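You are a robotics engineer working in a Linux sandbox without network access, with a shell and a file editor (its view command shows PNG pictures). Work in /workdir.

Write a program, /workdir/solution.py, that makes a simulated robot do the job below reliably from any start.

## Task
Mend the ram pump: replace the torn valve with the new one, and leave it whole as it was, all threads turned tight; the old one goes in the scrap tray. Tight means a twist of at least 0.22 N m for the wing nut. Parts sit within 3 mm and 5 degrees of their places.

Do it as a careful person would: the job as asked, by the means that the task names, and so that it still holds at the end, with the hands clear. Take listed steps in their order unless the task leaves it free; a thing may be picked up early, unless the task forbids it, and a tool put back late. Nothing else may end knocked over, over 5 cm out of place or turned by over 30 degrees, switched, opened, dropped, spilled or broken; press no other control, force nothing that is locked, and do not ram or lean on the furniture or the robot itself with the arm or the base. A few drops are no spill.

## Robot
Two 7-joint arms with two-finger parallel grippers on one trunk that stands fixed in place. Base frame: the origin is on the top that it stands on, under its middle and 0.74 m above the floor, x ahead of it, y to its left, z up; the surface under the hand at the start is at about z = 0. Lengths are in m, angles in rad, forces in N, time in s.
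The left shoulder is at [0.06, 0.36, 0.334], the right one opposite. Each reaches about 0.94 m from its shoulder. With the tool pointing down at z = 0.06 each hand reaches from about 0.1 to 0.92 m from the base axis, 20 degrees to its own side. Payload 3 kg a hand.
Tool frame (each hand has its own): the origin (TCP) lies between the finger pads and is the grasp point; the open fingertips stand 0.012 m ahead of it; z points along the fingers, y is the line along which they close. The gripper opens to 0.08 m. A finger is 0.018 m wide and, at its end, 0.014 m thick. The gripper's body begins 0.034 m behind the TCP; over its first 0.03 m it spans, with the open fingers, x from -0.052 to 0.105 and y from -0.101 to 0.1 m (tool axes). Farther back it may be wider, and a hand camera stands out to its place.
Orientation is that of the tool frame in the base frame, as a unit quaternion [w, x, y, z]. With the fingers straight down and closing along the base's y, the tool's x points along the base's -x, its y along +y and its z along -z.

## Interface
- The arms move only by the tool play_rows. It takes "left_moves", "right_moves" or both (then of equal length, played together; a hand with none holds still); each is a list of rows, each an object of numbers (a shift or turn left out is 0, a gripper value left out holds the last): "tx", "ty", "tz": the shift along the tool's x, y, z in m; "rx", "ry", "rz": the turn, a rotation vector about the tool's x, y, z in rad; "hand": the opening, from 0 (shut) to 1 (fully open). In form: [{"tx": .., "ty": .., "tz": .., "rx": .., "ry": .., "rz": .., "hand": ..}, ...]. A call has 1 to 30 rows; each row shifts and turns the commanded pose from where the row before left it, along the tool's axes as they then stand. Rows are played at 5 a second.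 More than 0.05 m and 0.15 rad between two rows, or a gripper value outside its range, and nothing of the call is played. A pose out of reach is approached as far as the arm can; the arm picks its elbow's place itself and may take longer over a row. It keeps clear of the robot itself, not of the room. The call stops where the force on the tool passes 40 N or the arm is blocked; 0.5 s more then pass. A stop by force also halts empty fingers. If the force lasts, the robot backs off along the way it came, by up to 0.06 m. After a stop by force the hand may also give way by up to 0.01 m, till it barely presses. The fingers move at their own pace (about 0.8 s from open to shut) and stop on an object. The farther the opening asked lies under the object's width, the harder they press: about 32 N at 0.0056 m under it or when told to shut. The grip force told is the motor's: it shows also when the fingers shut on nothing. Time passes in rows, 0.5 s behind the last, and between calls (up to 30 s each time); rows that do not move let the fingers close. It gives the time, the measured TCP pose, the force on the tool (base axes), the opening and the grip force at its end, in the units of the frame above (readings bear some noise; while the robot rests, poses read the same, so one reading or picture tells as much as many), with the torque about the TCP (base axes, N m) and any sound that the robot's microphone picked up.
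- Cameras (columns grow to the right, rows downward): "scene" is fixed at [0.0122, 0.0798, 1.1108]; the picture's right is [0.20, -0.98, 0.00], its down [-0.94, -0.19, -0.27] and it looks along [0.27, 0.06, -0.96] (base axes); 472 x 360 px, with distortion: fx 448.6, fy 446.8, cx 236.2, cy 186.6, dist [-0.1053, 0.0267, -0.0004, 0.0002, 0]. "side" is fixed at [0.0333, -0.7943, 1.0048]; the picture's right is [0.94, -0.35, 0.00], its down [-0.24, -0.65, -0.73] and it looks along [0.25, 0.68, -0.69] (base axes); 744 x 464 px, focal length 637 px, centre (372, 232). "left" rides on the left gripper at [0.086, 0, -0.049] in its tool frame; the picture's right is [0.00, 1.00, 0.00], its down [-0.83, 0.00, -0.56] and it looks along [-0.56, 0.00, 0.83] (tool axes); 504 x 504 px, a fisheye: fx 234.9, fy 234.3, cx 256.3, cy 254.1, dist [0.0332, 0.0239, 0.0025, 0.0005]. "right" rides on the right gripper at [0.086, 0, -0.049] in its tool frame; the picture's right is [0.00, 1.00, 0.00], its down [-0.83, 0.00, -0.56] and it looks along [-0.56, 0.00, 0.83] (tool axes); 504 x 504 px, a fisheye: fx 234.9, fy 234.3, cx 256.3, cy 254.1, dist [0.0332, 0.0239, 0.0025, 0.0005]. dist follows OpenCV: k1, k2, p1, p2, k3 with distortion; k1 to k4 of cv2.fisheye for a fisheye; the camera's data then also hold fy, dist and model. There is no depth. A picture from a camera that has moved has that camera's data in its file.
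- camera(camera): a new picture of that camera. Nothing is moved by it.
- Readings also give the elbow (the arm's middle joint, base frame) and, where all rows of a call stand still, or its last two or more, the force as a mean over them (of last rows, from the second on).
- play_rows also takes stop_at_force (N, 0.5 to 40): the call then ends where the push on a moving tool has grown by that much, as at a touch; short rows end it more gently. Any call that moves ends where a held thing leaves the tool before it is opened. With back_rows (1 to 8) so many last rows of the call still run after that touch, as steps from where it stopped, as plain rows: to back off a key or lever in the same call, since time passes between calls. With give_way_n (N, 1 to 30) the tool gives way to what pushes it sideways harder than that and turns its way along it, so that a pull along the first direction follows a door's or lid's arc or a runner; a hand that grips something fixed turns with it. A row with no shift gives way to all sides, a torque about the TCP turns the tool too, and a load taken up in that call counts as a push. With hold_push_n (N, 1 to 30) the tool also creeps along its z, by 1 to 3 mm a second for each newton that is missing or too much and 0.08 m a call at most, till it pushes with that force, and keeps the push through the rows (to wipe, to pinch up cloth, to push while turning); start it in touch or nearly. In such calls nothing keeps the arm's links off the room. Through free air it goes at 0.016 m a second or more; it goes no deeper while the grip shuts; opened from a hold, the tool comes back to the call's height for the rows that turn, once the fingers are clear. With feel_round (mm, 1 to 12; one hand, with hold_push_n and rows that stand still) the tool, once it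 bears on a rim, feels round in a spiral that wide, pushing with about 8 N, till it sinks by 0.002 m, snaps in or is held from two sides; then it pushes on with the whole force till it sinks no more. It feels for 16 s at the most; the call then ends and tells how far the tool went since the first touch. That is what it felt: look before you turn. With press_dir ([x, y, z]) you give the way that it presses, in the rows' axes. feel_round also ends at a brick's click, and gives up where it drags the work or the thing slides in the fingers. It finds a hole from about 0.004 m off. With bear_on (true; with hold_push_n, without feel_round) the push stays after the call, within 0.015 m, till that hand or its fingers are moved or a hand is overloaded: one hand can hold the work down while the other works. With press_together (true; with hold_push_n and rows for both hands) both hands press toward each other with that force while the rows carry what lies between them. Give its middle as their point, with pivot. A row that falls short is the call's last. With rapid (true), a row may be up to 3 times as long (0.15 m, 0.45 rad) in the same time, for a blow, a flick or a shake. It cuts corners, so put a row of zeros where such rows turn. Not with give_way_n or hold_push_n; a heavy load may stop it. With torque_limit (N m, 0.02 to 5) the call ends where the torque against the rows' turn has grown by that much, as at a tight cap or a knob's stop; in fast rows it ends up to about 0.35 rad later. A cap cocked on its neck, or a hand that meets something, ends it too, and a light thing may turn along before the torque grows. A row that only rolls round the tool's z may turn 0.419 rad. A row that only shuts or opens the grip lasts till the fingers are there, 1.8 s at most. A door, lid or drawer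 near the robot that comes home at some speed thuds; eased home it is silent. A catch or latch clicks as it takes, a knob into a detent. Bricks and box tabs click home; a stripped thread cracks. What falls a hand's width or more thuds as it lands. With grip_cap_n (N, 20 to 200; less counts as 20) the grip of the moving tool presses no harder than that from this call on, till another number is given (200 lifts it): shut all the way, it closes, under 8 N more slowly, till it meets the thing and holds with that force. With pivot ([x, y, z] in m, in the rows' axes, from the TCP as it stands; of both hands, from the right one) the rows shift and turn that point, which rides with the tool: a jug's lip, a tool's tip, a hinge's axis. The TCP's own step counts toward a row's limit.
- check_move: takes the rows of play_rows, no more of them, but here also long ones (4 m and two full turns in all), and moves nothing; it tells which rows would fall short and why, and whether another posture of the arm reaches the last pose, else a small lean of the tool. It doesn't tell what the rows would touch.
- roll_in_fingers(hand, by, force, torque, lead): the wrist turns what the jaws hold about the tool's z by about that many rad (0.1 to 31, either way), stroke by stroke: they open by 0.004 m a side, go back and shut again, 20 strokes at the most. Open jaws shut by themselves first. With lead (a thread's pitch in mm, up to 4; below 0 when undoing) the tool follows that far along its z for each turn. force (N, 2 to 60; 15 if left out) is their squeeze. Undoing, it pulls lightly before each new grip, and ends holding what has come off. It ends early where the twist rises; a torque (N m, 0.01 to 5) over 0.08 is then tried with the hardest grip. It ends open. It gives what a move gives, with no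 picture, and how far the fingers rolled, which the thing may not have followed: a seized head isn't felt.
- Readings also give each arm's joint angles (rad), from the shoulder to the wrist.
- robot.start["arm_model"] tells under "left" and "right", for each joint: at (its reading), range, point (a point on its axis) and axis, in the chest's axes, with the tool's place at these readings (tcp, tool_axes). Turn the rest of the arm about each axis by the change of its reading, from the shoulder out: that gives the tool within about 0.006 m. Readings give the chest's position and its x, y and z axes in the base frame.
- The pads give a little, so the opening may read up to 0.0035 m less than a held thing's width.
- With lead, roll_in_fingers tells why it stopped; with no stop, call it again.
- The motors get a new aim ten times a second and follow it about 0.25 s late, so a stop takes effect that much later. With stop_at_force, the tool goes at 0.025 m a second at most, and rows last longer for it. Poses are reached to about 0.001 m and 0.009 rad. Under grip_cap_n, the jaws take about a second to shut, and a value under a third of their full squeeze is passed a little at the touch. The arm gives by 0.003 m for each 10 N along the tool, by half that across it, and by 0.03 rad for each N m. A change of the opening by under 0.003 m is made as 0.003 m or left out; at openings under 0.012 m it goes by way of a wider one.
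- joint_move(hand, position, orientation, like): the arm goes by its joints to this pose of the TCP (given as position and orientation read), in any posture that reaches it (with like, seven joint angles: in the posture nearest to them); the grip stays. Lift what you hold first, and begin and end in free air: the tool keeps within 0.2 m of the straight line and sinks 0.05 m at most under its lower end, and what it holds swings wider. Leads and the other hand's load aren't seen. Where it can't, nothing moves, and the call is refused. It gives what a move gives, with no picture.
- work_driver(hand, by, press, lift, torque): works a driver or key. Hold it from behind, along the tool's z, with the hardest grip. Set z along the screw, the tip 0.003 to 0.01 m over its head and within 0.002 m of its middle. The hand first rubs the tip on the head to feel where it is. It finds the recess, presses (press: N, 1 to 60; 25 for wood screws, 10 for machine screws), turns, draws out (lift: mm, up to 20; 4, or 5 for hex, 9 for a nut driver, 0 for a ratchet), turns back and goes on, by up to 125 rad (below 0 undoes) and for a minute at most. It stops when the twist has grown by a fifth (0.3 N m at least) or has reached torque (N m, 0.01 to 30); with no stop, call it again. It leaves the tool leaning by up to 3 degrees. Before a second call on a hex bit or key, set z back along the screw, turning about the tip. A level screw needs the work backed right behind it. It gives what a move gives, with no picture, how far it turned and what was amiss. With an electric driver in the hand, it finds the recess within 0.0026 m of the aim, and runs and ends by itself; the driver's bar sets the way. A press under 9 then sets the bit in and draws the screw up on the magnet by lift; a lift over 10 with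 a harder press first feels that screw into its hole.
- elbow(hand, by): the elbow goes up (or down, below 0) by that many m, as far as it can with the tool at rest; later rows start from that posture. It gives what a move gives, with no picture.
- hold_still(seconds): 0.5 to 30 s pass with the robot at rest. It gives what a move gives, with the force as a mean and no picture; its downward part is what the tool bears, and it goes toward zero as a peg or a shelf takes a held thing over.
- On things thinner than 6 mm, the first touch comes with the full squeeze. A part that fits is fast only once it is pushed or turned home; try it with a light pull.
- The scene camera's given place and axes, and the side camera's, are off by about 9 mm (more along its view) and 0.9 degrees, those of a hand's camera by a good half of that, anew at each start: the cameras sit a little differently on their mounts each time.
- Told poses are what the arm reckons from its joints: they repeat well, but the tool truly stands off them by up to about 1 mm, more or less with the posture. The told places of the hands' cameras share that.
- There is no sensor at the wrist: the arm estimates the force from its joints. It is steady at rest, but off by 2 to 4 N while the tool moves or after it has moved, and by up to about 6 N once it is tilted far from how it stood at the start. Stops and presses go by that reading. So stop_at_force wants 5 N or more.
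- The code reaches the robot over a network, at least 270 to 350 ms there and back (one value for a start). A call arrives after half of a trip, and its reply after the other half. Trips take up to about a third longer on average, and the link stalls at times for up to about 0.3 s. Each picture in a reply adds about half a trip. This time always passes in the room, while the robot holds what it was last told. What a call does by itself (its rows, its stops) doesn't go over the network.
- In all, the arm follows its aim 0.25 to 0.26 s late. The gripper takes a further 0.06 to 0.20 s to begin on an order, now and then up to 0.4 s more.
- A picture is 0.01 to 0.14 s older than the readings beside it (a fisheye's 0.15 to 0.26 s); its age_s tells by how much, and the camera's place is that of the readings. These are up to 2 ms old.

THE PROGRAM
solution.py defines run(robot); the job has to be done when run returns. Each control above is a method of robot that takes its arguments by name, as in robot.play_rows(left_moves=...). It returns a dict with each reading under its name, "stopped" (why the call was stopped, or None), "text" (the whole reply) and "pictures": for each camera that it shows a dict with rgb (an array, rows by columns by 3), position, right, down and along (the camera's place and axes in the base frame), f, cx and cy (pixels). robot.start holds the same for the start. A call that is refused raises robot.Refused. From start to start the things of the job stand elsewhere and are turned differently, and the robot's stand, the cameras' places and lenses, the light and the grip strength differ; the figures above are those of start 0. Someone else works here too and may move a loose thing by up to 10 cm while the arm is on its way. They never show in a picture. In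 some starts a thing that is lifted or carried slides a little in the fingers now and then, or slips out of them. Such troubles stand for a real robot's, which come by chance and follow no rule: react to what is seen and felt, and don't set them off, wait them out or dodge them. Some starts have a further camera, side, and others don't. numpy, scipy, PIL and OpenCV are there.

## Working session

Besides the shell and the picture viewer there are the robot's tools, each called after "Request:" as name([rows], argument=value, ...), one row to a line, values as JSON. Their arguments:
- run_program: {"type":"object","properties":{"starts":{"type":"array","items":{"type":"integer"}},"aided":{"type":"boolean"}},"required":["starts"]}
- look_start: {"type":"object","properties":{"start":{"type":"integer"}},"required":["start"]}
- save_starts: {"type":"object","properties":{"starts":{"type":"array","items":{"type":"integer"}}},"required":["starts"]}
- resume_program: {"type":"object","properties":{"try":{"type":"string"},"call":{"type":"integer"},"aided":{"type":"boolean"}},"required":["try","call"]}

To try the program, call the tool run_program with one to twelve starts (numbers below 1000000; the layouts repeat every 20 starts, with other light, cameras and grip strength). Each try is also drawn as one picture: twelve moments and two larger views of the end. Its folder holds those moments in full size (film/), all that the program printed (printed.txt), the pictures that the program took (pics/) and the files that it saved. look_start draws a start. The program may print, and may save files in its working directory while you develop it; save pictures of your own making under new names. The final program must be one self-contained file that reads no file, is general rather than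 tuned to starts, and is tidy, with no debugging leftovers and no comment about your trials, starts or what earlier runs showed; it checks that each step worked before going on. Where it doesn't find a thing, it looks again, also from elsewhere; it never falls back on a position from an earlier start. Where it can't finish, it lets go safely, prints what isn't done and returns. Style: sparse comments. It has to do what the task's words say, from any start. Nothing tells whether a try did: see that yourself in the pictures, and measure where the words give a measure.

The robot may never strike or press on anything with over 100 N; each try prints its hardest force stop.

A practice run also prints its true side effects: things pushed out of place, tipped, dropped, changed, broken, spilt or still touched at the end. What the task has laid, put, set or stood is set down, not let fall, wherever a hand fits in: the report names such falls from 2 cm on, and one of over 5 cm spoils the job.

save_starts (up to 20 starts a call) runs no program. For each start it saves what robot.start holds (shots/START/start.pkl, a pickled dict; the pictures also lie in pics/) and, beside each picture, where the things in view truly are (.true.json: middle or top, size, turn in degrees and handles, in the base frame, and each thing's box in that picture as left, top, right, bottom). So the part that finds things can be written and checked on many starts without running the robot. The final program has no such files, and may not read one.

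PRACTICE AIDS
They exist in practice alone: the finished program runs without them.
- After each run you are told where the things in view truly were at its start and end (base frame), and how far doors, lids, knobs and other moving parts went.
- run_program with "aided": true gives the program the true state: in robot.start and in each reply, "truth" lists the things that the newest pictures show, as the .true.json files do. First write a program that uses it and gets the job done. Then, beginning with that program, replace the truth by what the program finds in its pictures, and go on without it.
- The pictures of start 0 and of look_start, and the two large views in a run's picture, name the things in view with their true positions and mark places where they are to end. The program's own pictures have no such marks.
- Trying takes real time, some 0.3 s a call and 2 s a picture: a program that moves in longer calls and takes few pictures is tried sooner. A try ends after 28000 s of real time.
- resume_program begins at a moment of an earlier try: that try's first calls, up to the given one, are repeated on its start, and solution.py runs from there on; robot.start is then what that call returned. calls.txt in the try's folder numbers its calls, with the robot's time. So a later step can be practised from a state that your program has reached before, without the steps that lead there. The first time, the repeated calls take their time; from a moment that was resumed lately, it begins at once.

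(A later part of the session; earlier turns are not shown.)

```bash
cd /workdir && sed -n 1,620p solution.py
```

```text
"""Mends the ram pump: nuts, yoke and dome off, valve changed, everything back on and tight."""
import contextlib
import itertools
from collections import namedtuple

import cv2
import numpy as np
from numpy.linalg import inv, norm
from scipy import ndimage
from scipy.sparse import csr_matrix
from scipy.sparse.csgraph import dijkstra
from scipy.spatial import ConvexHull, cKDTree
from scipy.spatial.transform import Rotation

MM = 0.001
DEG = np.pi / 180
UP = np.array([0.0, 0.0, 1.0])


class Trouble(Exception):
    """A step did not work out."""


class Knock(Trouble):
    """The hand ran into something."""


class Stuck(Exception):
    """The job cannot be finished."""


# ---------------------------------------------------------------- geometry

def frame(p=(0, 0, 0), turn=(0, 0, 0)):
    T = np.eye(4)
    turn = np.array(turn, float)
    T[:3, :3] = cv2.Rodrigues(turn)[0] if turn.ndim == 1 else turn
    T[:3, 3] = p
    return T


def spin(angle):
    return frame(turn=(0, 0, angle))


def shifted(T, by):
    return frame(by) @ T


def apply(T, P):
    return np.asarray(P, float) @ T[:3, :3].T + T[:3, 3]


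def rotvec(R):
    return Rotation.from_matrix(R[:3, :3]).as_rotvec()


def wrap(angle, period=2 * np.pi):
    return (angle + period / 2) % period - period / 2


def swing(a, b):
    """The least turn from direction a to direction b."""
    axis = np.cross(a, b)
    return axis / max(norm(axis), 1e-9) * np.arctan2(norm(axis), a @ b)


def heading(T):
    return np.arctan2(T[1, 0], T[0, 0])


def tilt(T):
    return np.arccos(np.clip(T[2, 2], -1, 1))


def apart(a, b):
    return norm((np.asarray(a) - b)[..., :2], axis=-1)


def gap(A, B):
    """How far two poses are apart, a radian counting as 5 cm."""
    return max(norm((A - B)[:3, 3]), 0.05 * norm(rotvec(inv(A) @ B)))


def foot(points):
    return np.r_[(points[:, :2].min(0) + points[:, :2].max(0)) / 2, points[:, 2].min()]


DOWN = frame(turn=(0, np.pi, 0))


def tool_at(p, yaw, lean=0.0):
    """Fingers down; a positive lean about the closing line raises the camera's side."""
    return frame(p, (0, 0, yaw)) @ DOWN @ frame(turn=(0, lean, 0))


# ---------------------------------------------------------------- shapes (in mm, origin under the middle)

def ring(r, z, x=0.0, n=24):
    a = np.arange(n) * 2 * np.pi / n
    return np.c_[x + r * np.cos(a), r * np.sin(a), np.full(n, z)]


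def lathe(*profile, x=0.0):
    return np.vstack([ring(r * 1.005, z, x) for r, z in profile])


def box(xs, ys, zs):
    return np.array(list(itertools.product(xs, ys, zs)), float)


class Shape:
    """Convex solids, and further lines given as (points, outward normal)."""

    def __init__(self, solids, lines=(), step=1.0):
        self.solids, self.lines = solids, list(lines)
        self.planes, edges = [], []
        for corners in solids:
            hull = ConvexHull(corners)
            self.planes.append(np.unique(hull.equations.round(6), axis=0) * [1, 1, 1, MM])
            normals = hull.equations[:, :3]
            for i, face in enumerate(hull.simplices):
                for k, j in enumerate(hull.neighbors[i]):
                    flatness = normals[i] @ normals[j]
                    if j > i and flatness < 0.99999:
                        edges.append((*corners[np.delete(face, k)], normals[i], normals[j], flatness < 0.8))
        for points, normal in lines:
            points = np.array(points, float)
            edges += [(a, b, normal, normal, True) for a, b in zip(points, points[1:])]
        rows = []
        for a, b, left, right, sharp in edges:
            length = norm(b - a)
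            n = max(1, round(length / step))
            rows += [np.r_[(a + t * (b - a)) * MM, (b - a) / length, left, right, sharp, length * MM / n]
                     for t in (np.arange(n) + 0.5) / n]
        self.rows = np.array(rows)
        self.points = self.rows[:, :3]

    def contains(self, P):
        return np.any([(P @ planes[:, :3].T + planes[:, 3] < -2 * MM).all(1) for planes in self.planes], axis=0)

    def hides(self, P, eye):
        hidden = np.zeros(len(P), bool)
        for planes in self.planes:
            a = P @ planes[:, :3].T + planes[:, 3] + 0.2 * MM
            b = planes[:, :3] @ eye + planes[:, 3] + 0.2 * MM
            t = a / (a - b + 1e-12)
            enter = np.where((a > 0) & (b <= 0), t, 0).max(1)
            leave = np.where((a <= 0) & (b > 0), t, 1).min(1)
            hidden |= (enter < leave) & ~((a > 0) & (b > 0)).any(1)
        return hidden

    def edges(self, eye):
        """Points, directions and lengths of the edges that show from the eye."""
        rows = self.rows
        left, right = (((eye - self.points) * rows[:, k:k + 3]).sum(1) > 0 for k in (6, 9))
        rows = rows[(left != right) | (left & (rows[:, 12] > 0))]
        rows = rows[~self.hides(rows[:, :3], eye)]
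        return rows[:, :3], rows[:, 3:6], rows[:, 13]


def hole(r, z, x=0.0, side=1):
    points = ring(r, z, x)
    return np.vstack([points, points[:1]]), side * UP


def raised(shape, z):
    return ([corners + z * UP for corners in shape.solids],
            [(points + z * UP, normal) for points, normal in shape.lines])


STUD_X, SEAT_Z, YOKE_Z, NUT_Z, STUD_TOP = 55, 70, 182, 192, 202.5
WING = ((6, 1), (19.7, 10.5), (19.7, 21), (12.3, 21), (6, 8.7))
NUT = Shape([lathe((8.3, 0), (8.2, 11))]
            + [np.array([(s * r, y, z) for r, z in WING for y in (-1.5, 1.5)]) for s in (1, -1)],
            [hole(3.8, 11), hole(3.8, 0, side=-1)], 0.7)
VALVE = Shape([lathe((18, 0), (18, 3.9)), lathe((7.6, 3.9), (7.6, 21.8))],
              [hole(3.2, 21.8), hole(3.2, 0, side=-1)], 0.8)
YOKE = Shape([box((-70, 70), (-15, 15), (0, 10))],
             [hole(r, z, x, side) for r, x in ((4.75, -STUD_X), (9.6, 0), (4.75, STUD_X))
              for z, side in ((10, 1), (0, -1))], 1.2)
DOME = Shape([lathe((35.3, 0), (35.3, 5.3)),
              lathe((28.8, 5.3), (28.8, 92.6), (26.2, 102), (19.5, 108), (12.7, 112)),
              lathe((8.8, 112), (8.8, 122), (7, 124))], step=1.5)
PUMP = Shape(raised(YOKE, YOKE_Z)[0] + raised(DOME, SEAT_Z)[0]
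             + [lathe((8.3, NUT_Z), (8.2, NUT_Z + 11), x=x) for x in (-STUD_X, STUD_X)],
             raised(YOKE, YOKE_Z)[1], 1.5)
PLATE = box((-120, 130), (-55, 55), (0, 10))
PIPE = ((18, -130, 102), (21, -142, -130), (14, -163, -142))
CASTING = Shape([lathe((r, a), (r, b))[:, ::-1] + 30 * UP for r, a, b in PIPE]
                + [lathe((40, 58.5), (40, SEAT_Z)), box((-67, 67), (-12, 12), (58, SEAT_Z)),
                   lathe((3, SEAT_Z), (3, 94.5)), lathe((22, 30), (22, 80), x=102), lathe((14, 88), (14, 107), x=102),
                   lathe((6, -70), (6, -30))[:, [0, 2, 1]] + 45 * UP]
                + [lathe((4, SEAT_Z), (4, STUD_TOP), x=x) for x in (-STUD_X, STUD_X)]
                + [lathe((7, 10), (7, 24), x=x) + [0, y, 0] for x in (-104, 114) for y in (-39, 39)], step=3)
BODY = Shape([PLATE - 10 * UP * (PLATE[:, 2:] == 0), *CASTING.solids], step=30)
RIM = [(x + 8 * np.cos(a), y + 8 * np.sin(a)) for k, (x, y) in enumerate(((56, 41), (-56, 41), (-56, -41), (56, -41)))
       for a in (k + np.linspace(0, 1, 4)) * np.pi / 2]
TRAY = Shape([], [([(x, y, 28) for x, y in RIM + RIM[:1]], UP)], 3)
LEAFLET = Shape([], [([(-97, -211, 6), (-97, 211, 6), (54, 211, 268), (54, -211, 268), (-97, -211, 6)], UP)], 6)
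STAND = box((-97, 97), (-211, 211), [0])


def finger_solids(width):
    a = width / MM / 2 - 0.3
    solids = []
    for s in (1, -1):
        solids += [box((-9.5, 9.5), (s * a, s * (a + 14.5)), (-6.5, 11.5)),
                   np.vstack([box((-9.5, 9.5), (s * (a + 8), s * (a + 14.5)), [-6]),
                              box((-11, 11), (s * (a + 16), s * (a + 27)), [-30])])]
    return Shape(solids, step=6)


def finger_lines(width):
    a = width / MM / 2
    lines = (((9, 3, 9.3), (9, 11, 9.3)), ((9, 9.5, 8), (9, 9.6, -4)),
             ((7, 8.5, -6), (-7, 8.5, -6)), ((-8.2, 2, -6), (-8.2, 7, -6)))
    return Shape([], [([(x, s * (a + y), z) for x, y, z in line], -UP) for line in lines for s in (1, -1)], 0.8)


# ---------------------------------------------------------------- vision

MOUNT = frame((0.0861, 0, -0.0489), np.array([[0, 1, 0], [-0.8271, 0, -0.562], [-0.562, 0, 0.8271]]).T)


def sample(image, uv, how=cv2.INTER_LINEAR):
    flat = uv.reshape(-1, 2).astype(np.float32)
    rows = -(-len(flat) // 1024)
    out = cv2.remap(image, np.resize(flat, (max(rows, 1), 1024, 2)), None, how)
    return out.reshape(-1, *image.shape[2:])[:len(flat)].reshape(*uv.shape[:-1], *image.shape[2:])


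class View:
    """One picture of the hand's fisheye camera."""

    def __init__(self, picture, tool, width, mount):
        self.focal = np.array([picture['f'], picture.get('fy', picture['f'])])
        self.centre = np.array([picture['cx'], picture['cy']])
        self.dist, self.tool = list(picture['dist'][:4]), tool
        self.mount, self.width, self.fingers = mount, width, finger_solids(width)
        rgb = cv2.GaussianBlur(picture['rgb'].astype(np.float32), (0, 0), 0.7)
        r, g, b = np.moveaxis(np.sqrt(rgb / 255 + 0.01), 2, 0)
        self.features = np.dstack([(r + g + b) / 3, 2.5 * (r - g), 2.5 * (b - (r + g) / 2)])
        v, u = np.indices(r.shape)
        self.inside = (np.hypot(u - self.centre[0], v - self.centre[1]) < 262) & (v < 400)
        self.open = self.inside & (v < 305)
        self.tints = self.classify(rgb + 4)
        self.grain = {}

    def classify(self, rgb):
        """Colour masks, judged against the colour of the table's wood."""
        a, b = np.log(rgb[..., 0] / rgb[..., 1]), np.log(rgb[..., 2] / rgb[..., 1])
        brown = self.open & (a > 0.08) & (a < 0.5) & (b < -0.1) & (b > -0.6)
        a0, b0 = (np.median(a[brown]), np.median(b[brown])) if brown.sum() > 500 else (0.23, -0.29)
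        a, b = a - a0, b - b0
        pale = (b - a) / (a0 - b0)
        masks = dict(wood=(abs(a) < 0.14) & (pale < 0.22) & (b > -0.22),
                     red=(a > 0.3) & (a + b > 0.15),
                     brass=(b < -0.3) & (a + b < -0.2) & (a > -0.2),
                     grey=(pale > 0.22) & (a > -0.38))
        return {name: (mask & self.inside).astype(np.float32) for name, mask in masks.items()}

    @property
    def camera(self):
        return self.tool @ self.mount

    def pixels(self, Q):
        r = np.maximum(np.hypot(Q[..., 0], Q[..., 1]), 1e-9)
        angle = np.minimum(np.arctan2(r, Q[..., 2]), 1.5)
        radius = angle * np.polyval(self.dist[::-1] + [1], angle * angle)
        return Q[..., :2] * (radius / r)[..., None] * self.focal + self.centre

    def project(self, P):
        return self.pixels(apply(inv(self.camera), P))

    def clear(self, screens):
        """The part of the picture that is covered neither by the hand nor by these things."""
        mask = self.open.astype(np.float32)
        for shape, T in screens:
            for corners in shape.solids:
                uv = self.project(apply(T, corners * MM)).round().astype(np.int32)
                cv2.fillConvexPoly(mask, cv2.convexHull(uv), 0)
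        return cv2.erode(mask, None)

    def contour(self, shape, T, screens=None):
        """The shape's visible edges at pose T: points, pixels, normals and weights."""
        eye = self.camera[:3, 3]
        P, along, length = shape.edges(apply(inv(T), eye))
        placed = apply(T, P)
        uv = self.project(placed)
        keep = sample(self.inside.astype(np.float32), uv) > 0.99
        for screen, pose in [] if screens is None else [(self.fingers, self.tool), *screens]:
            keep &= ~screen.hides(apply(inv(pose), placed), apply(inv(pose), eye))
        tangent = (self.project(apply(T, P + 1e-4 * along)) - uv) * 1e4
        scale = norm(tangent, axis=1) + 1e-9
        normal = tangent[:, ::-1] * [-1, 1] / scale[:, None]
        return P[keep], uv[keep], normal[keep], np.minimum(scale * length, 3)[keep]

    def support(self, uv, normal, blur):
        """How clearly an edge with this normal runs through each pixel, from -1 to 1."""
        if blur not in self.grain:
            gx, gy = (cv2.Sobel(self.features, cv2.CV_32F, *order, scale=0.25) for order in ((1, 0), (0, 1)))
            grain = np.dstack([(gx * gx - gy * gy).sum(2), (2 * gx * gy).sum(2)])
            grain /= (gx * gx + gy * gy).sum(2)[..., None] + 0.06 ** 2
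            self.grain[blur] = cv2.GaussianBlur(grain, (0, 0), blur)
        nx, ny = normal.T
        return (sample(self.grain[blur], uv) * np.c_[nx * nx - ny * ny, 2 * nx * ny]).sum(-1)

    def snap(self, uv, normal, radius):
        """The nearest clear edge along each normal, and its weight."""
        s = np.arange(-2 * radius - 3, 2 * radius + 4) / 2
        profile = sample(self.features, uv[:, None] + normal[:, None] * s[:, None], cv2.INTER_CUBIC)
        slope, s = norm(profile[:, 4:] - profile[:, :-4], axis=2), s[3:-3]
        before, peak, after = slope[:, :-2], slope[:, 1:-1], slope[:, 2:]
        score = ((peak >= before) & (peak > after)) * np.minimum(peak, 0.12) * np.exp(-(s / radius) ** 2)
        best = np.arange(len(uv)), score.argmax(1)
        before, peak, after, found = before[best], peak[best], after[best], score[best] > 0
        offset = s[best[1]] + found * 0.25 * (after - before) / np.maximum(2 * peak - before - after, 1e-6)
        return uv + normal * offset[:, None], found * np.clip((peak - 0.02) / 0.05, 0, 1)


def adjust(sights, spread, radii=(3, 2, 2, 1.5, 1.5)):
    """Least squares on edges. A sight is (view, shape, pose as a function of x, screens); x has this prior spread."""
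    x = np.zeros(len(spread))
    for radius in radii:
        slopes, misses, weights = [], [], []
        for view, shape, pose, screens in sights:
            P, uv, normal, length = view.contour(shape, pose(x * spread), screens)
            edge, clear = view.snap(uv, normal, radius)
            moved = [view.project(apply(pose((x + 0.01 * e) * spread), P)) for e in np.eye(len(x))]
            slopes.append(np.array([((m - uv) * normal).sum(1) / 0.01 for m in moved]).T)
            misses.append(((uv - edge) * normal).sum(1))
            weights.append(clear * length)
        J, miss, weight = (np.concatenate(k) for k in (slopes, misses, weights))
        step = np.zeros(len(x))
        for _ in range(6):
            Jw = J.T * 0.2 * weight / (1 + ((miss + J @ step) / (0.35 * radius)) ** 2)
            step = -np.linalg.solve(Jw @ J + np.eye(len(x)), Jw @ miss + x)
        x += step
    return x * spread


def refine(views, shape, T, spread, screens=(), about=None):
    """Fits a pose. The spread (mm along and degrees round the axes of the frame `about`) says how free it is."""
    about = frame(T[:3, 3]) if about is None else about
    rest = inv(about) @ T

    def pose(x):
        return about @ frame(x[:3], x[3:]) @ rest
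    return pose(adjust([(view, shape, pose, screens) for view in views], np.array(spread) * np.repeat([MM, DEG], 3)))


def match(views, shape, T, screens=(), shifts=np.zeros((1, 3)), blur=0.5):
    """The mean edge support of the shape at pose T, for each shift of it."""
    total, count = np.zeros(len(shifts)), 10.0
    for view in views:
        P, _, normal, weight = view.contour(shape, T, screens)
        some = slice(None, None, 1 + len(P) * len(shifts) // 60000)
        total += view.support(view.project(apply(T, P[some]) + shifts[:, None]), normal[some], blur) @ weight[some]
        count += weight[some].sum()
    return total / count


def grid(step, *reach):
    return box(*(np.arange(-(r // step), r // step + 1) * step for r in reach)) * MM


def search(views, shape, poses, shifts, refit, screens=(), blur=1.5, tries=4):
    """Tries each pose at each shift and refits the likeliest. Returns the best pose and its support."""
    if not views:
        return poses[0], 0.0
    scores = np.array([match(views, shape, T, screens, shifts, blur) for T in poses])
    found = []
    for _ in range(tries):
        i, k = np.unravel_index(scores.argmax(), scores.shape)
        T = refit(shifted(poses[i], shifts[k]))
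        found.append((T, match(views, shape, T, screens)[0]))
        scores[i, norm(shifts - shifts[k], axis=1) < 3.1 * MM] = -1
    return max(found, key=lambda pair: pair[1])


def poll(views, votes, P, screens):
    """The mean vote of the views that have P in the open."""
    total = count = 0.0
    for view, vote in zip(views, votes):
        seen = sample(view.clear(screens), view.project(P))
        total, count = total + seen * vote, count + seen
    return total / np.maximum(count, 1)


def share(views, tint, P, screens=()):
    return poll(views, (sample(view.tints[tint], view.project(P)) for view in views), P, screens)


def change(views, earlier, P, screens):
    def vote(view, old):
        gain = np.median(old.features[old.open, 0] / view.features[old.open, 0])
        now, uv = gain * sample(view.features, view.project(P)), old.project(P)
        low, high = (sample(bound(old.features, None), uv) for bound in (cv2.erode, cv2.dilate))
        return np.minimum(norm(now - np.clip(now, low, high), axis=-1) / 0.06, 1)
    return poll(views, map(vote, views, earlier), P, screens)


def find_leaflet(views, spots):
    """The pose of the leaflet's stand, roughly by its pale page and then by the page's edges, or None."""
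    rim, yaws = LEAFLET.points[::10], np.arange(-48, 49, 6) * DEG
    outward = (rim - rim.mean(0)) * [0.14, 0.1, 0.14]
    score = np.zeros((len(yaws), len(spots)))
    for view, (i, yaw) in itertools.product(views, enumerate(yaws)):
        pale = np.where(view.open, view.tints['grey'], np.nan)
        inner, outer = (sample(pale, view.project(apply(spin(yaw), rim + side * outward) + spots[:, None]))
                        for side in (-1, 1))
        score[i] += np.nansum(inner - outer, axis=1)
    for _ in range(4):
        i, k = np.unravel_index(score.argmax(), score.shape)
        poses = [frame(spots[k], (yaws[i] + a * DEG) * UP) for a in np.arange(-10, 11, 2)]
        T, support = search(views, LEAFLET, poses, grid(5, 40, 40, 0),
                            lambda T: refine(views, LEAFLET, T, (8, 8, 0, 0, 0, 2)), blur=3)
        if support > 0.35:
            return T
        score[:, apart(spots, spots[k]) < 0.1] = -np.inf
    return None


def find_fingers(views):
    """Shifts the camera's mount, which all views share, to where the fingers show."""
    layers = [(grid(1, 14, 14, 0) + z * MM * UP) @ MOUNT[:3, :3].T for z in range(-32, 33, 2)]
    score = [sum(match([v], finger_lines(v.width), v.tool, None, shifts @ v.tool[:3, :3].T, 1.0) for v in views)
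             for shifts in layers]
    views[0].mount[:3, 3] -= np.vstack(layers)[np.argmax(score)]


def calibrate(views, pump=None):
    """Corrects the camera's mount by the fingers and, if given, the pump."""
    mount = views[0].mount

    def seen(view, T):
        return lambda x: view.tool @ inv(frame(x[:3], x[3:6])) @ inv(view.tool) @ T(x)

    def body(x):
        return pump @ frame(x[6:9], x[9] * UP)
    sights = [(v, finger_lines(v.width), seen(v, lambda x, v=v: v.tool), None) for v in views]
    sights += [] if pump is None else [(v, PUMP, seen(v, body), ()) for v in views]
    turn = 0.01 * DEG if pump is None else DEG
    x = adjust(sights, np.array([3 * MM] * 3 + [turn] * 3 + [4 * MM] * 3 + [3 * DEG]), (5, 4, 3, 3, 2, 2, 1.5, 1.5))
    mount[:] = frame(x[:3], x[3:6]) @ mount
    return None if pump is None else body(x)


# ---------------------------------------------------------------- the arm

FULL_OPENING = 0.08
NEUTRAL = dict(position=[0.38, -0.15, 0.46], orientation=[0, 0, 1, 0], like=[0.6, -0.4, 0, 2.1, 0, 1.4, 0.6])


class Arm:
    def __init__(self, robot, side):
        self.robot, self.side, self.state = robot, side, robot.start
        chest = frame(self.state['chest position'], np.array(self.state['chest axes']).T)
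        self.shoulder = apply(chest, self.state['arm_model'][side]['point'][1])
        self.mount = MOUNT.copy()
        self.levers, self.offsets = np.eye(3, 7, 3), []

    def read(self, name):
        return np.array(self.state[f'{self.side}_{name}'])

    @property
    def pose(self):
        offset = np.median(self.offsets[-9:], axis=0) if self.offsets else 0
        turn = Rotation.from_quat(np.roll(self.read('orientation'), -1))
        return frame(self.read('position') + offset, turn.as_matrix())

    @property
    def width(self):
        return float(self.read('width'))

    def easy_yaw(self, p):
        """The yaw at which the last joint is in the middle of its range."""
        return np.arctan2(p[1] - self.shoulder[1], p[0] - self.shoulder[0]) + 45 * DEG

    def split(self, T):
        """A pose as position, lean and unwrapped yaw."""
        lean, middle = swing(-UP, T[:3, 2]), self.easy_yaw(T[:3, 3])
        return np.r_[T[:3, 3], lean, middle + wrap(heading(frame(turn=-lean) @ T @ DOWN) - middle)]

    @staticmethod
    def join(x):
        return frame(x[:3], x[3:6]) @ spin(x[6]) @ DOWN

    def path(self, start, goals, step=0.04, turn=0.14):
        poses = [start]
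        for goal in goals:
            a, b = self.split(poses[-1]), self.split(goal)
            n = int(max(norm((b - a)[:3]) / step, (norm((b - a)[3:6]) + abs(b[6] - a[6])) / turn)) + 1
            poses += map(self.join, np.linspace(a, b, n + 1)[1:])
        return poses

    @staticmethod
    def rows(poses):
        steps = [inv(a) @ b for a, b in zip(poses, poses[1:])]
        return [dict(zip(('tx', 'ty', 'tz', 'rx', 'ry', 'rz'), map(float, np.r_[d[:3, 3], rotvec(d)]))) for d in steps]

    def play(self, rows, **options):
        """Returns why the rows were stopped, or None."""
        for k in range(0, len(rows), 30):
            try:
                self.state = self.robot.play_rows(**{f'{self.side}_moves': rows[k:k + 30]}, **options)
            except self.robot.Refused as refusal:
                raise Trouble(f'a move was refused: {refusal}') from refusal
            if self.state['stopped']:
                return self.state['stopped']
        return None

    def must(self, rows, **options):
        stopped = self.play(rows, **options)
        if stopped:
            raise (Knock if 'force' in stopped else Trouble)(f'a move was stopped: {stopped}')

    def reaches(self, *goals):
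        rows = self.rows(self.path(self.pose, goals[:-3:1 + len(goals) // 22] + goals[-3:], 0.4, 1))
        return f'{self.side} hand would fall short' not in self.robot.check_move(**{f'{self.side}_moves': rows[:30]})

    def miss(self, goal):
        return gap(self.pose, goal)

    def move(self, *goals, step=0.04, within=3 * MM):
        poses = self.path(self.pose, goals, step)
        for stretch in (poses[k:k + 31] for k in range(0, len(poses) - 1, 30)):
            self.must(self.rows(stretch))
            if self.miss(stretch[-1]) > 0.015:
                raise Trouble('the arm fell short of its way')
        for _ in range(3):
            if self.miss(goals[-1]) < within:
                break
            self.must(self.rows(self.path(self.pose, goals[-1:], step)))
        if self.miss(goals[-1]) > 5 * MM:
            raise Trouble('a pose was not reached')

    def touch(self, goal, force=6, step=4 * MM):
        """Goes toward the goal until it meets something; tells whether it did."""
        return bool(self.play(self.rows(self.path(self.pose, [goal], step)), stop_at_force=force))

    def rise(self, height, step=0.01):
        self.move(shifted(self.pose, height * UP), step=step)

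    def back_off(self, distance):
        self.move(self.pose @ frame((0, 0, -distance)), step=0.02)

    @property
    def wound_up(self):
        """The shoulder's first and third joints can drift against each other toward their ends."""
        first, _, third = self.read('joint angles')[:3]
        return abs(first) > 2.0 or abs(third) > 1.2

    @property
    def flipped(self):
        """A wrist that has swung round its straight position cannot bend far enough to rise."""
        fifth, sixth = self.read('joint angles')[4:6]
        return abs(fifth) > 2.0 and sixth < 0

    def go_neutral(self):
        with contextlib.suppress(self.robot.Refused):
            self.state = self.robot.joint_move(hand=self.side, **NEUTRAL)

    def grip(self, opening):
        rows = [dict(hand=float(min(opening / FULL_OPENING, 1)))]
        if self.play(rows):
            self.play(rows)

    def outline(self, T, opening):
        return apply(T, finger_points(opening)), apply(T, PALM), wrist_points(T, self.shoulder)

    def look(self):
        """The camera's told place is steadier than the hand's, so the hand's pose is reckoned from it."""
        self.must([{}])
        picture = self.robot.camera(camera=self.side)['pictures'][self.side]
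        place, axes = np.array(picture['position']), np.array([picture[k] for k in ('right', 'down', 'along')]).T
        turn = Rotation.from_matrix(axes @ MOUNT[:3, :3].T).as_matrix()
        self.levers = np.vstack([self.levers, np.c_[turn, np.eye(3), place - self.read('position')]])
        lever = np.linalg.lstsq(self.levers[:, :6], self.levers[:, 6], rcond=None)[0][:3]
        tool = frame(place - turn @ lever, turn)
        self.offsets.append(tool[:3, 3] - self.read('position'))
        return View(picture, tool, self.width, self.mount)


WRIST = 0.052
BALL = ((1, 0.35), (0.94, 0.56), (0.83, 0.8), (0.6, 1))  # radii and depths of discs that cover a ball
PALM = np.vstack([box(np.linspace(-22, 22, 6), np.linspace(-101, 101, 24), [-34]),
                  box((-32, 32), np.linspace(-101, 101, 24), (-55, -75, -100)),
                  box(np.linspace(30, 106, 10), np.linspace(-18, 18, 5), (-34, -75)),
                  box((-52, -42), np.linspace(-18, 18, 5), (-50, -70, -90))]
                 + [ring(48, z) for z in (-110, -135, -160, -190)]) * MM


def finger_points(opening):
    a = opening / MM / 2
    return np.vstack([box(xs, [s * (a + y) for s in (1, -1) for y in ys], zs) for xs, ys, zs in
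                      (((-9, 0, 9), (0, 7, 14), (12, 3, -6)), ((-11, 0, 11), (10, 19, 27), [-20]))]) * MM


def wrist_points(T, shoulder):
    """The middles of balls that cover the wrist, for elbows that lie roughly over the line to the shoulder."""
    along = T[:3, 2]
    top = T[:3, 3] - 0.207 * along
    angles = np.arctan2(*(shoulder - top)[1::-1]) + np.array([-25, 0, 25]) * DEG
    forearm = np.c_[np.cos(angles), np.sin(angles), np.zeros(3)]
    out = forearm - np.outer(forearm @ along, along)
    out /= norm(out, axis=1, keepdims=True)
    across = np.cross(along, out)
    return top + np.vstack([0.088 * out + s * across for s in np.linspace(-0.005, 0.073, 4)]
                           + [0.044 * out, 0.088 * out + 0.07 * (forearm + across + UP)])


# ---------------------------------------------------------------- maps of the bench

CELL = 0.003
SPARE = 0.015  # by about so much a map errs on the safe side
CELLS = box(np.arange(280) * CELL, np.arange(-190, 200) * CELL, [0]).reshape(280, 390, 3)
NODES = CELLS[::5, ::5].reshape(-1, 3)
LINKS = cKDTree(NODES).query_pairs(12 * CELL, output_type='ndarray').T
```

Request:
run_program(starts=[400,401,402,403,404,405,406,407,408,409,410,411])

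```text
start 400: the program ran to its end; ended at 1370 s after 988 calls; force stops 0; side effects: none; picture: runs/069_start400/film.png
truly, at the start (base frame, m): new valve middle [0.263, 0.118, 0.011], turned -72.0 degrees; air dome middle [0.37, 0.12, 0.132], turned -90.0 degrees; yoke bar middle [0.37, 0.12, 0.187], turned -90.0 degrees; wing nut middle [0.37, 0.175, 0.202], turned -90.0 degrees; wing nut middle [0.37, 0.065, 0.202], turned -90.0 degrees; ram scrap top [0.316, -0.123, 0.004], turned -68.0 degrees; leaflet middle [0.551, 0.42, 0.133], turned -79.0 degrees; tin oiler middle [0.5, -0.08, 0.088], turned -86.0 degrees
truly, at the end (base frame, m): new valve middle [0.37, 0.119, 0.081], turned -20.0 degrees; air dome middle [0.369, 0.121, 0.132], turned -91.0 degrees; yoke bar middle [0.37, 0.12, 0.187], turned -90.0 degrees; wing nut middle [0.37, 0.175, 0.202], turned -107.0 degrees; wing nut middle [0.37, 0.065, 0.202], turned -135.0 degrees; torn valve middle [0.315, -0.122, 0.015], turned -70.0 degrees; ram scrap top [0.316, -0.123, 0.004], turned -68.0 degrees; tin oiler middle [0.5, -0.08, 0.088], turned -86.0 degrees; scrap tray middle [0.316, -0.123, 0.014], turned -68.0 degrees; leaflet middle [0.551, 0.42, 0.133], turned -79.0 degrees
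Trying again: the air dome did not go home
The pump is mended.

start 401: the program ran to its end; ended at 1453 s after 1046 calls; force stops 0; side effects: none; picture: runs/069_start401/film.png
truly, at the start (base frame, m): new valve middle [0.264, -0.103, 0.011], turned 59.0 degrees; air dome middle [0.37, 0.07, 0.132], turned -90.0 degrees; yoke bar middle [0.37, 0.07, 0.187], turned -90.0 degrees; wing nut middle [0.37, 0.125, 0.202], turned -90.0 degrees; wing nut middle [0.37, 0.015, 0.202], turned -90.0 degrees; ram scrap top [0.405, -0.276, 0.004], turned -103.0 degrees; leaflet middle [0.611, 0.37, 0.133], turned -105.0 degrees; tin oiler middle [0.5, -0.13, 0.088], turned -86.0 degrees; scrap tray middle [0.405, -0.276, 0.014], turned -103.0 degrees
truly, at the end (base frame, m): new valve middle [0.37, 0.069, 0.081], turned 40.0 degrees; air dome middle [0.37, 0.07, 0.132], turned -89.0 degrees; yoke bar middle [0.37, 0.069, 0.187], turned -90.0 degrees; wing nut middle [0.37, 0.125, 0.202], turned -120.0 degrees; wing nut middle [0.37, 0.015, 0.202], turned 58.0 degrees; torn valve middle [0.406, -0.277, 0.015], turned -114.0 degrees; ram scrap top [0.405, -0.276, 0.004], turned -103.0 degrees; tin oiler middle [0.5, -0.13, 0.088], turned -86.0 degrees
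The pump is mended.

start 402: the program ran to its end; ended at 1484 s after 982 calls; force stops 0; side effects: none; picture: runs/069_start402/film.png
truly, at the start (base frame, m): new valve middle [0.217, -0.065, 0.011], turned 17.0 degrees; air dome middle [0.37, 0.07, 0.132], turned -90.0 degrees; yoke bar middle [0.37, 0.07, 0.187], turned -90.0 degrees; wing nut middle [0.37, 0.125, 0.202], turned -90.0 degrees; wing nut middle [0.37, 0.015, 0.202], turned -90.0 degrees; ram scrap top [0.359, -0.14, 0.004], turned 174.0 degrees; leaflet middle [0.653, 0.26, 0.133], turned -100.0 degrees; tin oiler middle [0.5, -0.13, 0.088], turned -86.0 degrees
truly, at the end (base frame, m): new valve middle [0.37, 0.069, 0.081], turned -32.0 degrees; air dome middle [0.37, 0.07, 0.132], turned -91.0 degrees; yoke bar middle [0.37, 0.07, 0.187], turned -90.0 degrees; wing nut middle [0.37, 0.125, 0.202], turned -112.0 degrees; wing nut middle [0.37, 0.015, 0.202], turned 52.0 degrees; torn valve middle [0.36, -0.14, 0.015], turned -99.0 degrees; ram scrap top [0.359, -0.14, 0.004], turned 174.0 degrees; tin oiler middle [0.5, -0.13, 0.088], turned -86.0 degrees; scrap tray middle [0.359, -0.14, 0.014], turned 174.0 degrees; leaflet middle [0.653, 0.26, 0.133], turned -100.0 degrees
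The pump is mended.

start 403: the program ran to its end; ended at 1623 s after 1217 calls; force stops 0; side effects: none; picture: runs/069_start403/film.png
truly, at the start (base frame, m): new valve middle [0.142, 0.106, 0.011], turned 94.0 degrees; air dome middle [0.32, 0.17, 0.132], turned -90.0 degrees; yoke bar middle [0.32, 0.17, 0.187], turned -90.0 degrees; wing nut middle [0.32, 0.225, 0.202], turned -90.0 degrees; wing nut middle [0.32, 0.115, 0.202], turned -90.0 degrees; ram scrap top [0.26, -0.091, 0.004], turned -62.0 degrees; tin oiler middle [0.45, -0.03, 0.088], turned -86.0 degrees; leaflet middle [0.505, 0.364, 0.133], turned -86.0 degrees
truly, at the end (base frame, m): new valve middle [0.319, 0.17, 0.081], turned 12.0 degrees; air dome middle [0.32, 0.17, 0.132], turned -90.0 degrees; yoke bar middle [0.32, 0.171, 0.187], turned -90.0 degrees; wing nut middle [0.32, 0.225, 0.202], turned -93.0 degrees; wing nut middle [0.32, 0.115, 0.202], turned -119.0 degrees; torn valve middle [0.261, -0.092, 0.015], turned -67.0 degrees; ram scrap top [0.26, -0.091, 0.004], turned -62.0 degrees; leaflet middle [0.505, 0.364, 0.133], turned -86.0 degrees; tin oiler middle [0.45, -0.03, 0.088], turned -86.0 degrees; scrap tray middle [0.26, -0.091, 0.014], turned -62.0 degrees
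Trying again: the new valve is not where it should be
The pump is mended.

start 404: the program ran to its end; ended at 1800 s after 1239 calls; force stops 0; side effects: none; picture: runs/069_start404/film.png
truly, at the start (base frame, m): new valve middle [0.206, 0.055, 0.011], turned -102.0 degrees; air dome middle [0.32, 0.07, 0.132], turned -90.0 degrees; yoke bar middle [0.32, 0.07, 0.187], turned -90.0 degrees; wing nut middle [0.32, 0.125, 0.202], turned -90.0 degrees; wing nut middle [0.32, 0.015, 0.202], turned -90.0 degrees; ram scrap top [0.116, -0.146, 0.004], turned -34.0 degrees; leaflet middle [0.607, 0.356, 0.133], turned -96.0 degrees; tin oiler middle [0.45, -0.13, 0.088], turned -86.0 degrees
truly, at the end (base frame, m): new valve middle [0.32, 0.07, 0.081], turned -58.0 degrees; air dome middle [0.319, 0.07, 0.132], turned -89.0 degrees; yoke bar middle [0.32, 0.071, 0.187], turned -90.0 degrees; wing nut middle [0.32, 0.125, 0.202], turned 60.0 degrees; wing nut middle [0.32, 0.015, 0.202], turned -116.0 degrees; torn valve middle [0.112, -0.148, 0.015], turned -110.0 degrees; ram scrap top [0.116, -0.146, 0.004], turned -34.0 degrees; tin oiler middle [0.45, -0.13, 0.088], turned -86.0 degrees
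Trying again: a move was stopped: stopped in row 8 (right hand): the held thing left the tool; the commanded pose is now the measured one
Trying again: the air dome is not where it should be
Trying again: a move was stopped: stopped in row 17 (right hand): the held thing left the tool; the commanded pose is now the measured one
The pump is mended.

start 405: the program ran to its end; ended at 1586 s after 1122 calls; force stops 0; side effects: none; picture: runs/069_start405/film.png
truly, at the start (base frame, m): new valve middle [0.215, -0.079, 0.011], turned -25.0 degrees; air dome middle [0.32, 0.02, 0.132], turned -90.0 degrees; yoke bar middle [0.32, 0.02, 0.187], turned -90.0 degrees; wing nut middle [0.32, 0.075, 0.202], turned -90.0 degrees; wing nut middle [0.32, -0.035, 0.202], turned -90.0 degrees; ram scrap top [0.249, -0.242, 0.004], turned -114.0 degrees; leaflet middle [0.623, 0.212, 0.133], turned -88.0 degrees; tin oiler middle [0.45, -0.18, 0.088], turned -86.0 degrees
truly, at the end (base frame, m): new valve middle [0.32, 0.019, 0.081], turned 2.0 degrees; air dome middle [0.32, 0.02, 0.132], turned -92.0 degrees; yoke bar middle [0.32, 0.02, 0.187], turned -90.0 degrees; wing nut middle [0.32, 0.075, 0.202], turned -107.0 degrees; wing nut middle [0.32, -0.035, 0.202], turned -122.0 degrees; torn valve middle [0.248, -0.242, 0.015], turned -143.0 degrees; ram scrap top [0.249, -0.242, 0.004], turned -114.0 degrees; tin oiler middle [0.45, -0.18, 0.088], turned -86.0 degrees; scrap tray middle [0.249, -0.242, 0.014], turned -114.0 degrees; leaflet middle [0.623, 0.212, 0.133], turned -88.0 degrees
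Trying again: the wing nut is not where it should be
Trying again: the arm fell short of its way
The pump is mended.

start 406: the program ran to its end; ended at 1663 s after 1076 calls; force stops 0; side effects: none; picture: runs/069_start406/film.png
truly, at the start (base frame, m): new valve middle [0.285, -0.195, 0.011], turned -20.0 degrees; air dome middle [0.37, 0.12, 0.132], turned -90.0 degrees; yoke bar middle [0.37, 0.12, 0.187], turned -90.0 degrees; wing nut middle [0.37, 0.175, 0.202], turned -90.0 degrees; wing nut middle [0.37, 0.065, 0.202], turned -90.0 degrees; ram scrap top [0.431, -0.223, 0.004], turned -118.0 degrees; tin oiler middle [0.5, -0.08, 0.088], turned -86.0 degrees; leaflet middle [0.641, 0.446, 0.133], turned -100.0 degrees
truly, at the end (base frame, m): new valve middle [0.37, 0.12, 0.081], turned -47.0 degrees; air dome middle [0.37, 0.12, 0.132], turned -89.0 degrees; yoke bar middle [0.37, 0.119, 0.187], turned -91.0 degrees; wing nut middle [0.451, -0.103, 0.011], turned 162.0 degrees; wing nut middle [0.37, 0.065, 0.203], turned 99.0 degrees; torn valve middle [0.432, -0.222, 0.015], turned -35.0 degrees; ram scrap top [0.431, -0.223, 0.004], turned -118.0 degrees; tin oiler middle [0.5, -0.08, 0.088], turned -86.0 degrees
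Trying again: the wing nut is not where it should be
Giving up: the wing nut was not found
Not done: the wing nut is not in its place
Not done: the wing nuts are not tightened

start 407: the program ran to its end; ended at 1497 s after 1031 calls; force stops 0; side effects: none; picture: runs/069_start407/film.png
truly, at the start (base frame, m): new valve middle [0.2, -0.044, 0.011], turned 165.0 degrees; air dome middle [0.27, 0.22, 0.132], turned -90.0 degrees; yoke bar middle [0.27, 0.22, 0.187], turned -90.0 degrees; wing nut middle [0.27, 0.275, 0.202], turned -90.0 degrees; wing nut middle [0.27, 0.165, 0.202], turned -90.0 degrees; ram scrap top [0.354, -0.147, 0.004], turned -68.0 degrees; tin oiler middle [0.4, 0.02, 0.088], turned -86.0 degrees; leaflet middle [0.49, 0.451, 0.133], turned -104.0 degrees
truly, at the end (base frame, m): new valve middle [0.27, 0.221, 0.081], turned 86.0 degrees; air dome middle [0.269, 0.221, 0.132], turned -90.0 degrees; yoke bar middle [0.27, 0.22, 0.187], turned -90.0 degrees; wing nut middle [0.27, 0.275, 0.202], turned -111.0 degrees; wing nut middle [0.27, 0.165, 0.202], turned -110.0 degrees; torn valve middle [0.356, -0.147, 0.015], turned -81.0 degrees; ram scrap top [0.354, -0.147, 0.004], turned -68.0 degrees; tin oiler middle [0.4, 0.02, 0.088], turned -86.0 degrees; leaflet middle [0.49, 0.451, 0.133], turned -104.0 degrees
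The pump is mended.

start 408: the program ran to its end; ended at 1463 s after 1008 calls; force stops 0; side effects: none; picture: runs/069_start408/film.png
truly, at the start (base frame, m): new valve middle [0.241, 0.016, 0.011], turned -52.0 degrees; air dome middle [0.37, 0.12, 0.132], turned -90.0 degrees; yoke bar middle [0.37, 0.12, 0.187], turned -90.0 degrees; wing nut middle [0.37, 0.175, 0.202], turned -90.0 degrees; wing nut middle [0.37, 0.065, 0.202], turned -90.0 degrees; ram scrap top [0.127, -0.091, 0.004], turned -11.0 degrees; leaflet middle [0.621, 0.287, 0.133], turned -99.0 degrees; tin oiler middle [0.5, -0.08, 0.088], turned -86.0 degrees
truly, at the end (base frame, m): new valve middle [0.37, 0.12, 0.081], turned -44.0 degrees; air dome middle [0.37, 0.12, 0.132], turned -89.0 degrees; yoke bar middle [0.371, 0.12, 0.187], turned -90.0 degrees; wing nut middle [0.37, 0.175, 0.202], turned -118.0 degrees; wing nut middle [0.37, 0.065, 0.202], turned -127.0 degrees; torn valve middle [0.128, -0.094, 0.015], turned -24.0 degrees; ram scrap top [0.127, -0.091, 0.004], turned -11.0 degrees; tin oiler middle [0.5, -0.08, 0.088], turned -86.0 degrees; leaflet middle [0.621, 0.287, 0.133], turned -99.0 degrees
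The pump is mended.

start 409: the program ran to its end; ended at 1596 s after 1079 calls; force stops 0; side effects: none; picture: runs/069_start409/film.png
truly, at the start (base frame, m): new valve middle [0.401, -0.044, 0.011], turned -125.0 degrees; air dome middle [0.27, 0.07, 0.132], turned -90.0 degrees; yoke bar middle [0.27, 0.07, 0.187], turned -90.0 degrees; wing nut middle [0.27, 0.125, 0.202], turned -90.0 degrees; wing nut middle [0.27, 0.015, 0.202], turned -90.0 degrees; ram scrap top [0.2, -0.259, 0.004], turned -121.0 degrees
truly, at the end (base frame, m): new valve middle [0.269, 0.07, 0.081], turned 162.0 degrees; air dome middle [0.27, 0.07, 0.132], turned -90.0 degrees; yoke bar middle [0.27, 0.069, 0.187], turned -90.0 degrees; wing nut middle [0.27, 0.125, 0.202], turned -115.0 degrees; wing nut middle [0.27, 0.015, 0.202], turned 70.0 degrees; torn valve middle [0.213, -0.24, 0.015], turned -97.0 degrees; ram scrap top [0.2, -0.259, 0.004], turned -121.0 degrees; tin oiler middle [0.4, -0.13, 0.088], turned -86.0 degrees
Trying again: a move was stopped: stopped in row 19 (right hand): the held thing left the tool; the commanded pose is now the measured one
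The pump is mended.

start 410: the program ran to its end; ended at 1516 s after 1020 calls; force stops 0; side effects: none; picture: runs/069_start410/film.png
truly, at the start (base frame, m): new valve middle [0.107, 0.118, 0.011], turned -169.0 degrees; air dome middle [0.27, 0.12, 0.132], turned -90.0 degrees; yoke bar middle [0.27, 0.12, 0.187], turned -90.0 degrees; wing nut middle [0.27, 0.175, 0.202], turned -90.0 degrees; wing nut middle [0.27, 0.065, 0.202], turned -90.0 degrees; ram scrap top [0.262, -0.149, 0.004], turned -61.0 degrees; leaflet middle [0.472, 0.393, 0.133], turned -78.0 degrees; tin oiler middle [0.4, -0.08, 0.088], turned -86.0 degrees
truly, at the end (base frame, m): new valve middle [0.27, 0.121, 0.081], turned 14.0 degrees; air dome middle [0.27, 0.12, 0.132], turned -92.0 degrees; yoke bar middle [0.27, 0.12, 0.187], turned -90.0 degrees; wing nut middle [0.27, 0.175, 0.202], turned -117.0 degrees; wing nut middle [0.27, 0.065, 0.202], turned -93.0 degrees; torn valve middle [0.263, -0.15, 0.015], turned -99.0 degrees; ram scrap top [0.262, -0.149, 0.004], turned -61.0 degrees; tin oiler middle [0.4, -0.08, 0.088], turned -86.0 degrees; leaflet middle [0.472, 0.393, 0.133], turned -78.0 degrees; scrap tray middle [0.262, -0.149, 0.014], turned -61.0 degrees
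Trying again: a move was stopped: stopped in row 7 (right hand): the held thing left the tool; the commanded pose is now the measured one
The pump is mended.

start 411: the program ran to its end; ended at 1537 s after 1063 calls; force stops 0; side effects: none; picture: runs/069_start411/film.png
truly, at the start (base frame, m): new valve middle [0.474, 0.163, 0.011], turned 88.0 degrees; air dome middle [0.37, 0.17, 0.132], turned -90.0 degrees; yoke bar middle [0.37, 0.17, 0.187], turned -90.0 degrees; wing nut middle [0.37, 0.225, 0.202], turned -90.0 degrees; wing nut middle [0.37, 0.115, 0.202], turned -90.0 degrees; ram scrap top [0.118, 0.106, 0.004], turned 74.0 degrees; tin oiler middle [0.5, -0.03, 0.088], turned -86.0 degrees
truly, at the end (base frame, m): new valve middle [0.37, 0.169, 0.081], turned -19.0 degrees; air dome middle [0.371, 0.17, 0.132], turned -90.0 degrees; yoke bar middle [0.371, 0.171, 0.187], turned -90.0 degrees; wing nut middle [0.37, 0.225, 0.202], turned -127.0 degrees; wing nut middle [0.37, 0.115, 0.202], turned -112.0 degrees; torn valve middle [0.119, 0.105, 0.015], turned 21.0 degrees; ram scrap top [0.118, 0.106, 0.004], turned 74.0 degrees; tin oiler middle [0.5, -0.03, 0.088], turned -86.0 degrees; scrap tray middle [0.118, 0.106, 0.014], turned 74.0 degrees
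Trying again: a move was stopped: stopped in row 16 (right hand): the held thing left the tool; the commanded pose is now the measured one
The pump is mended.
```

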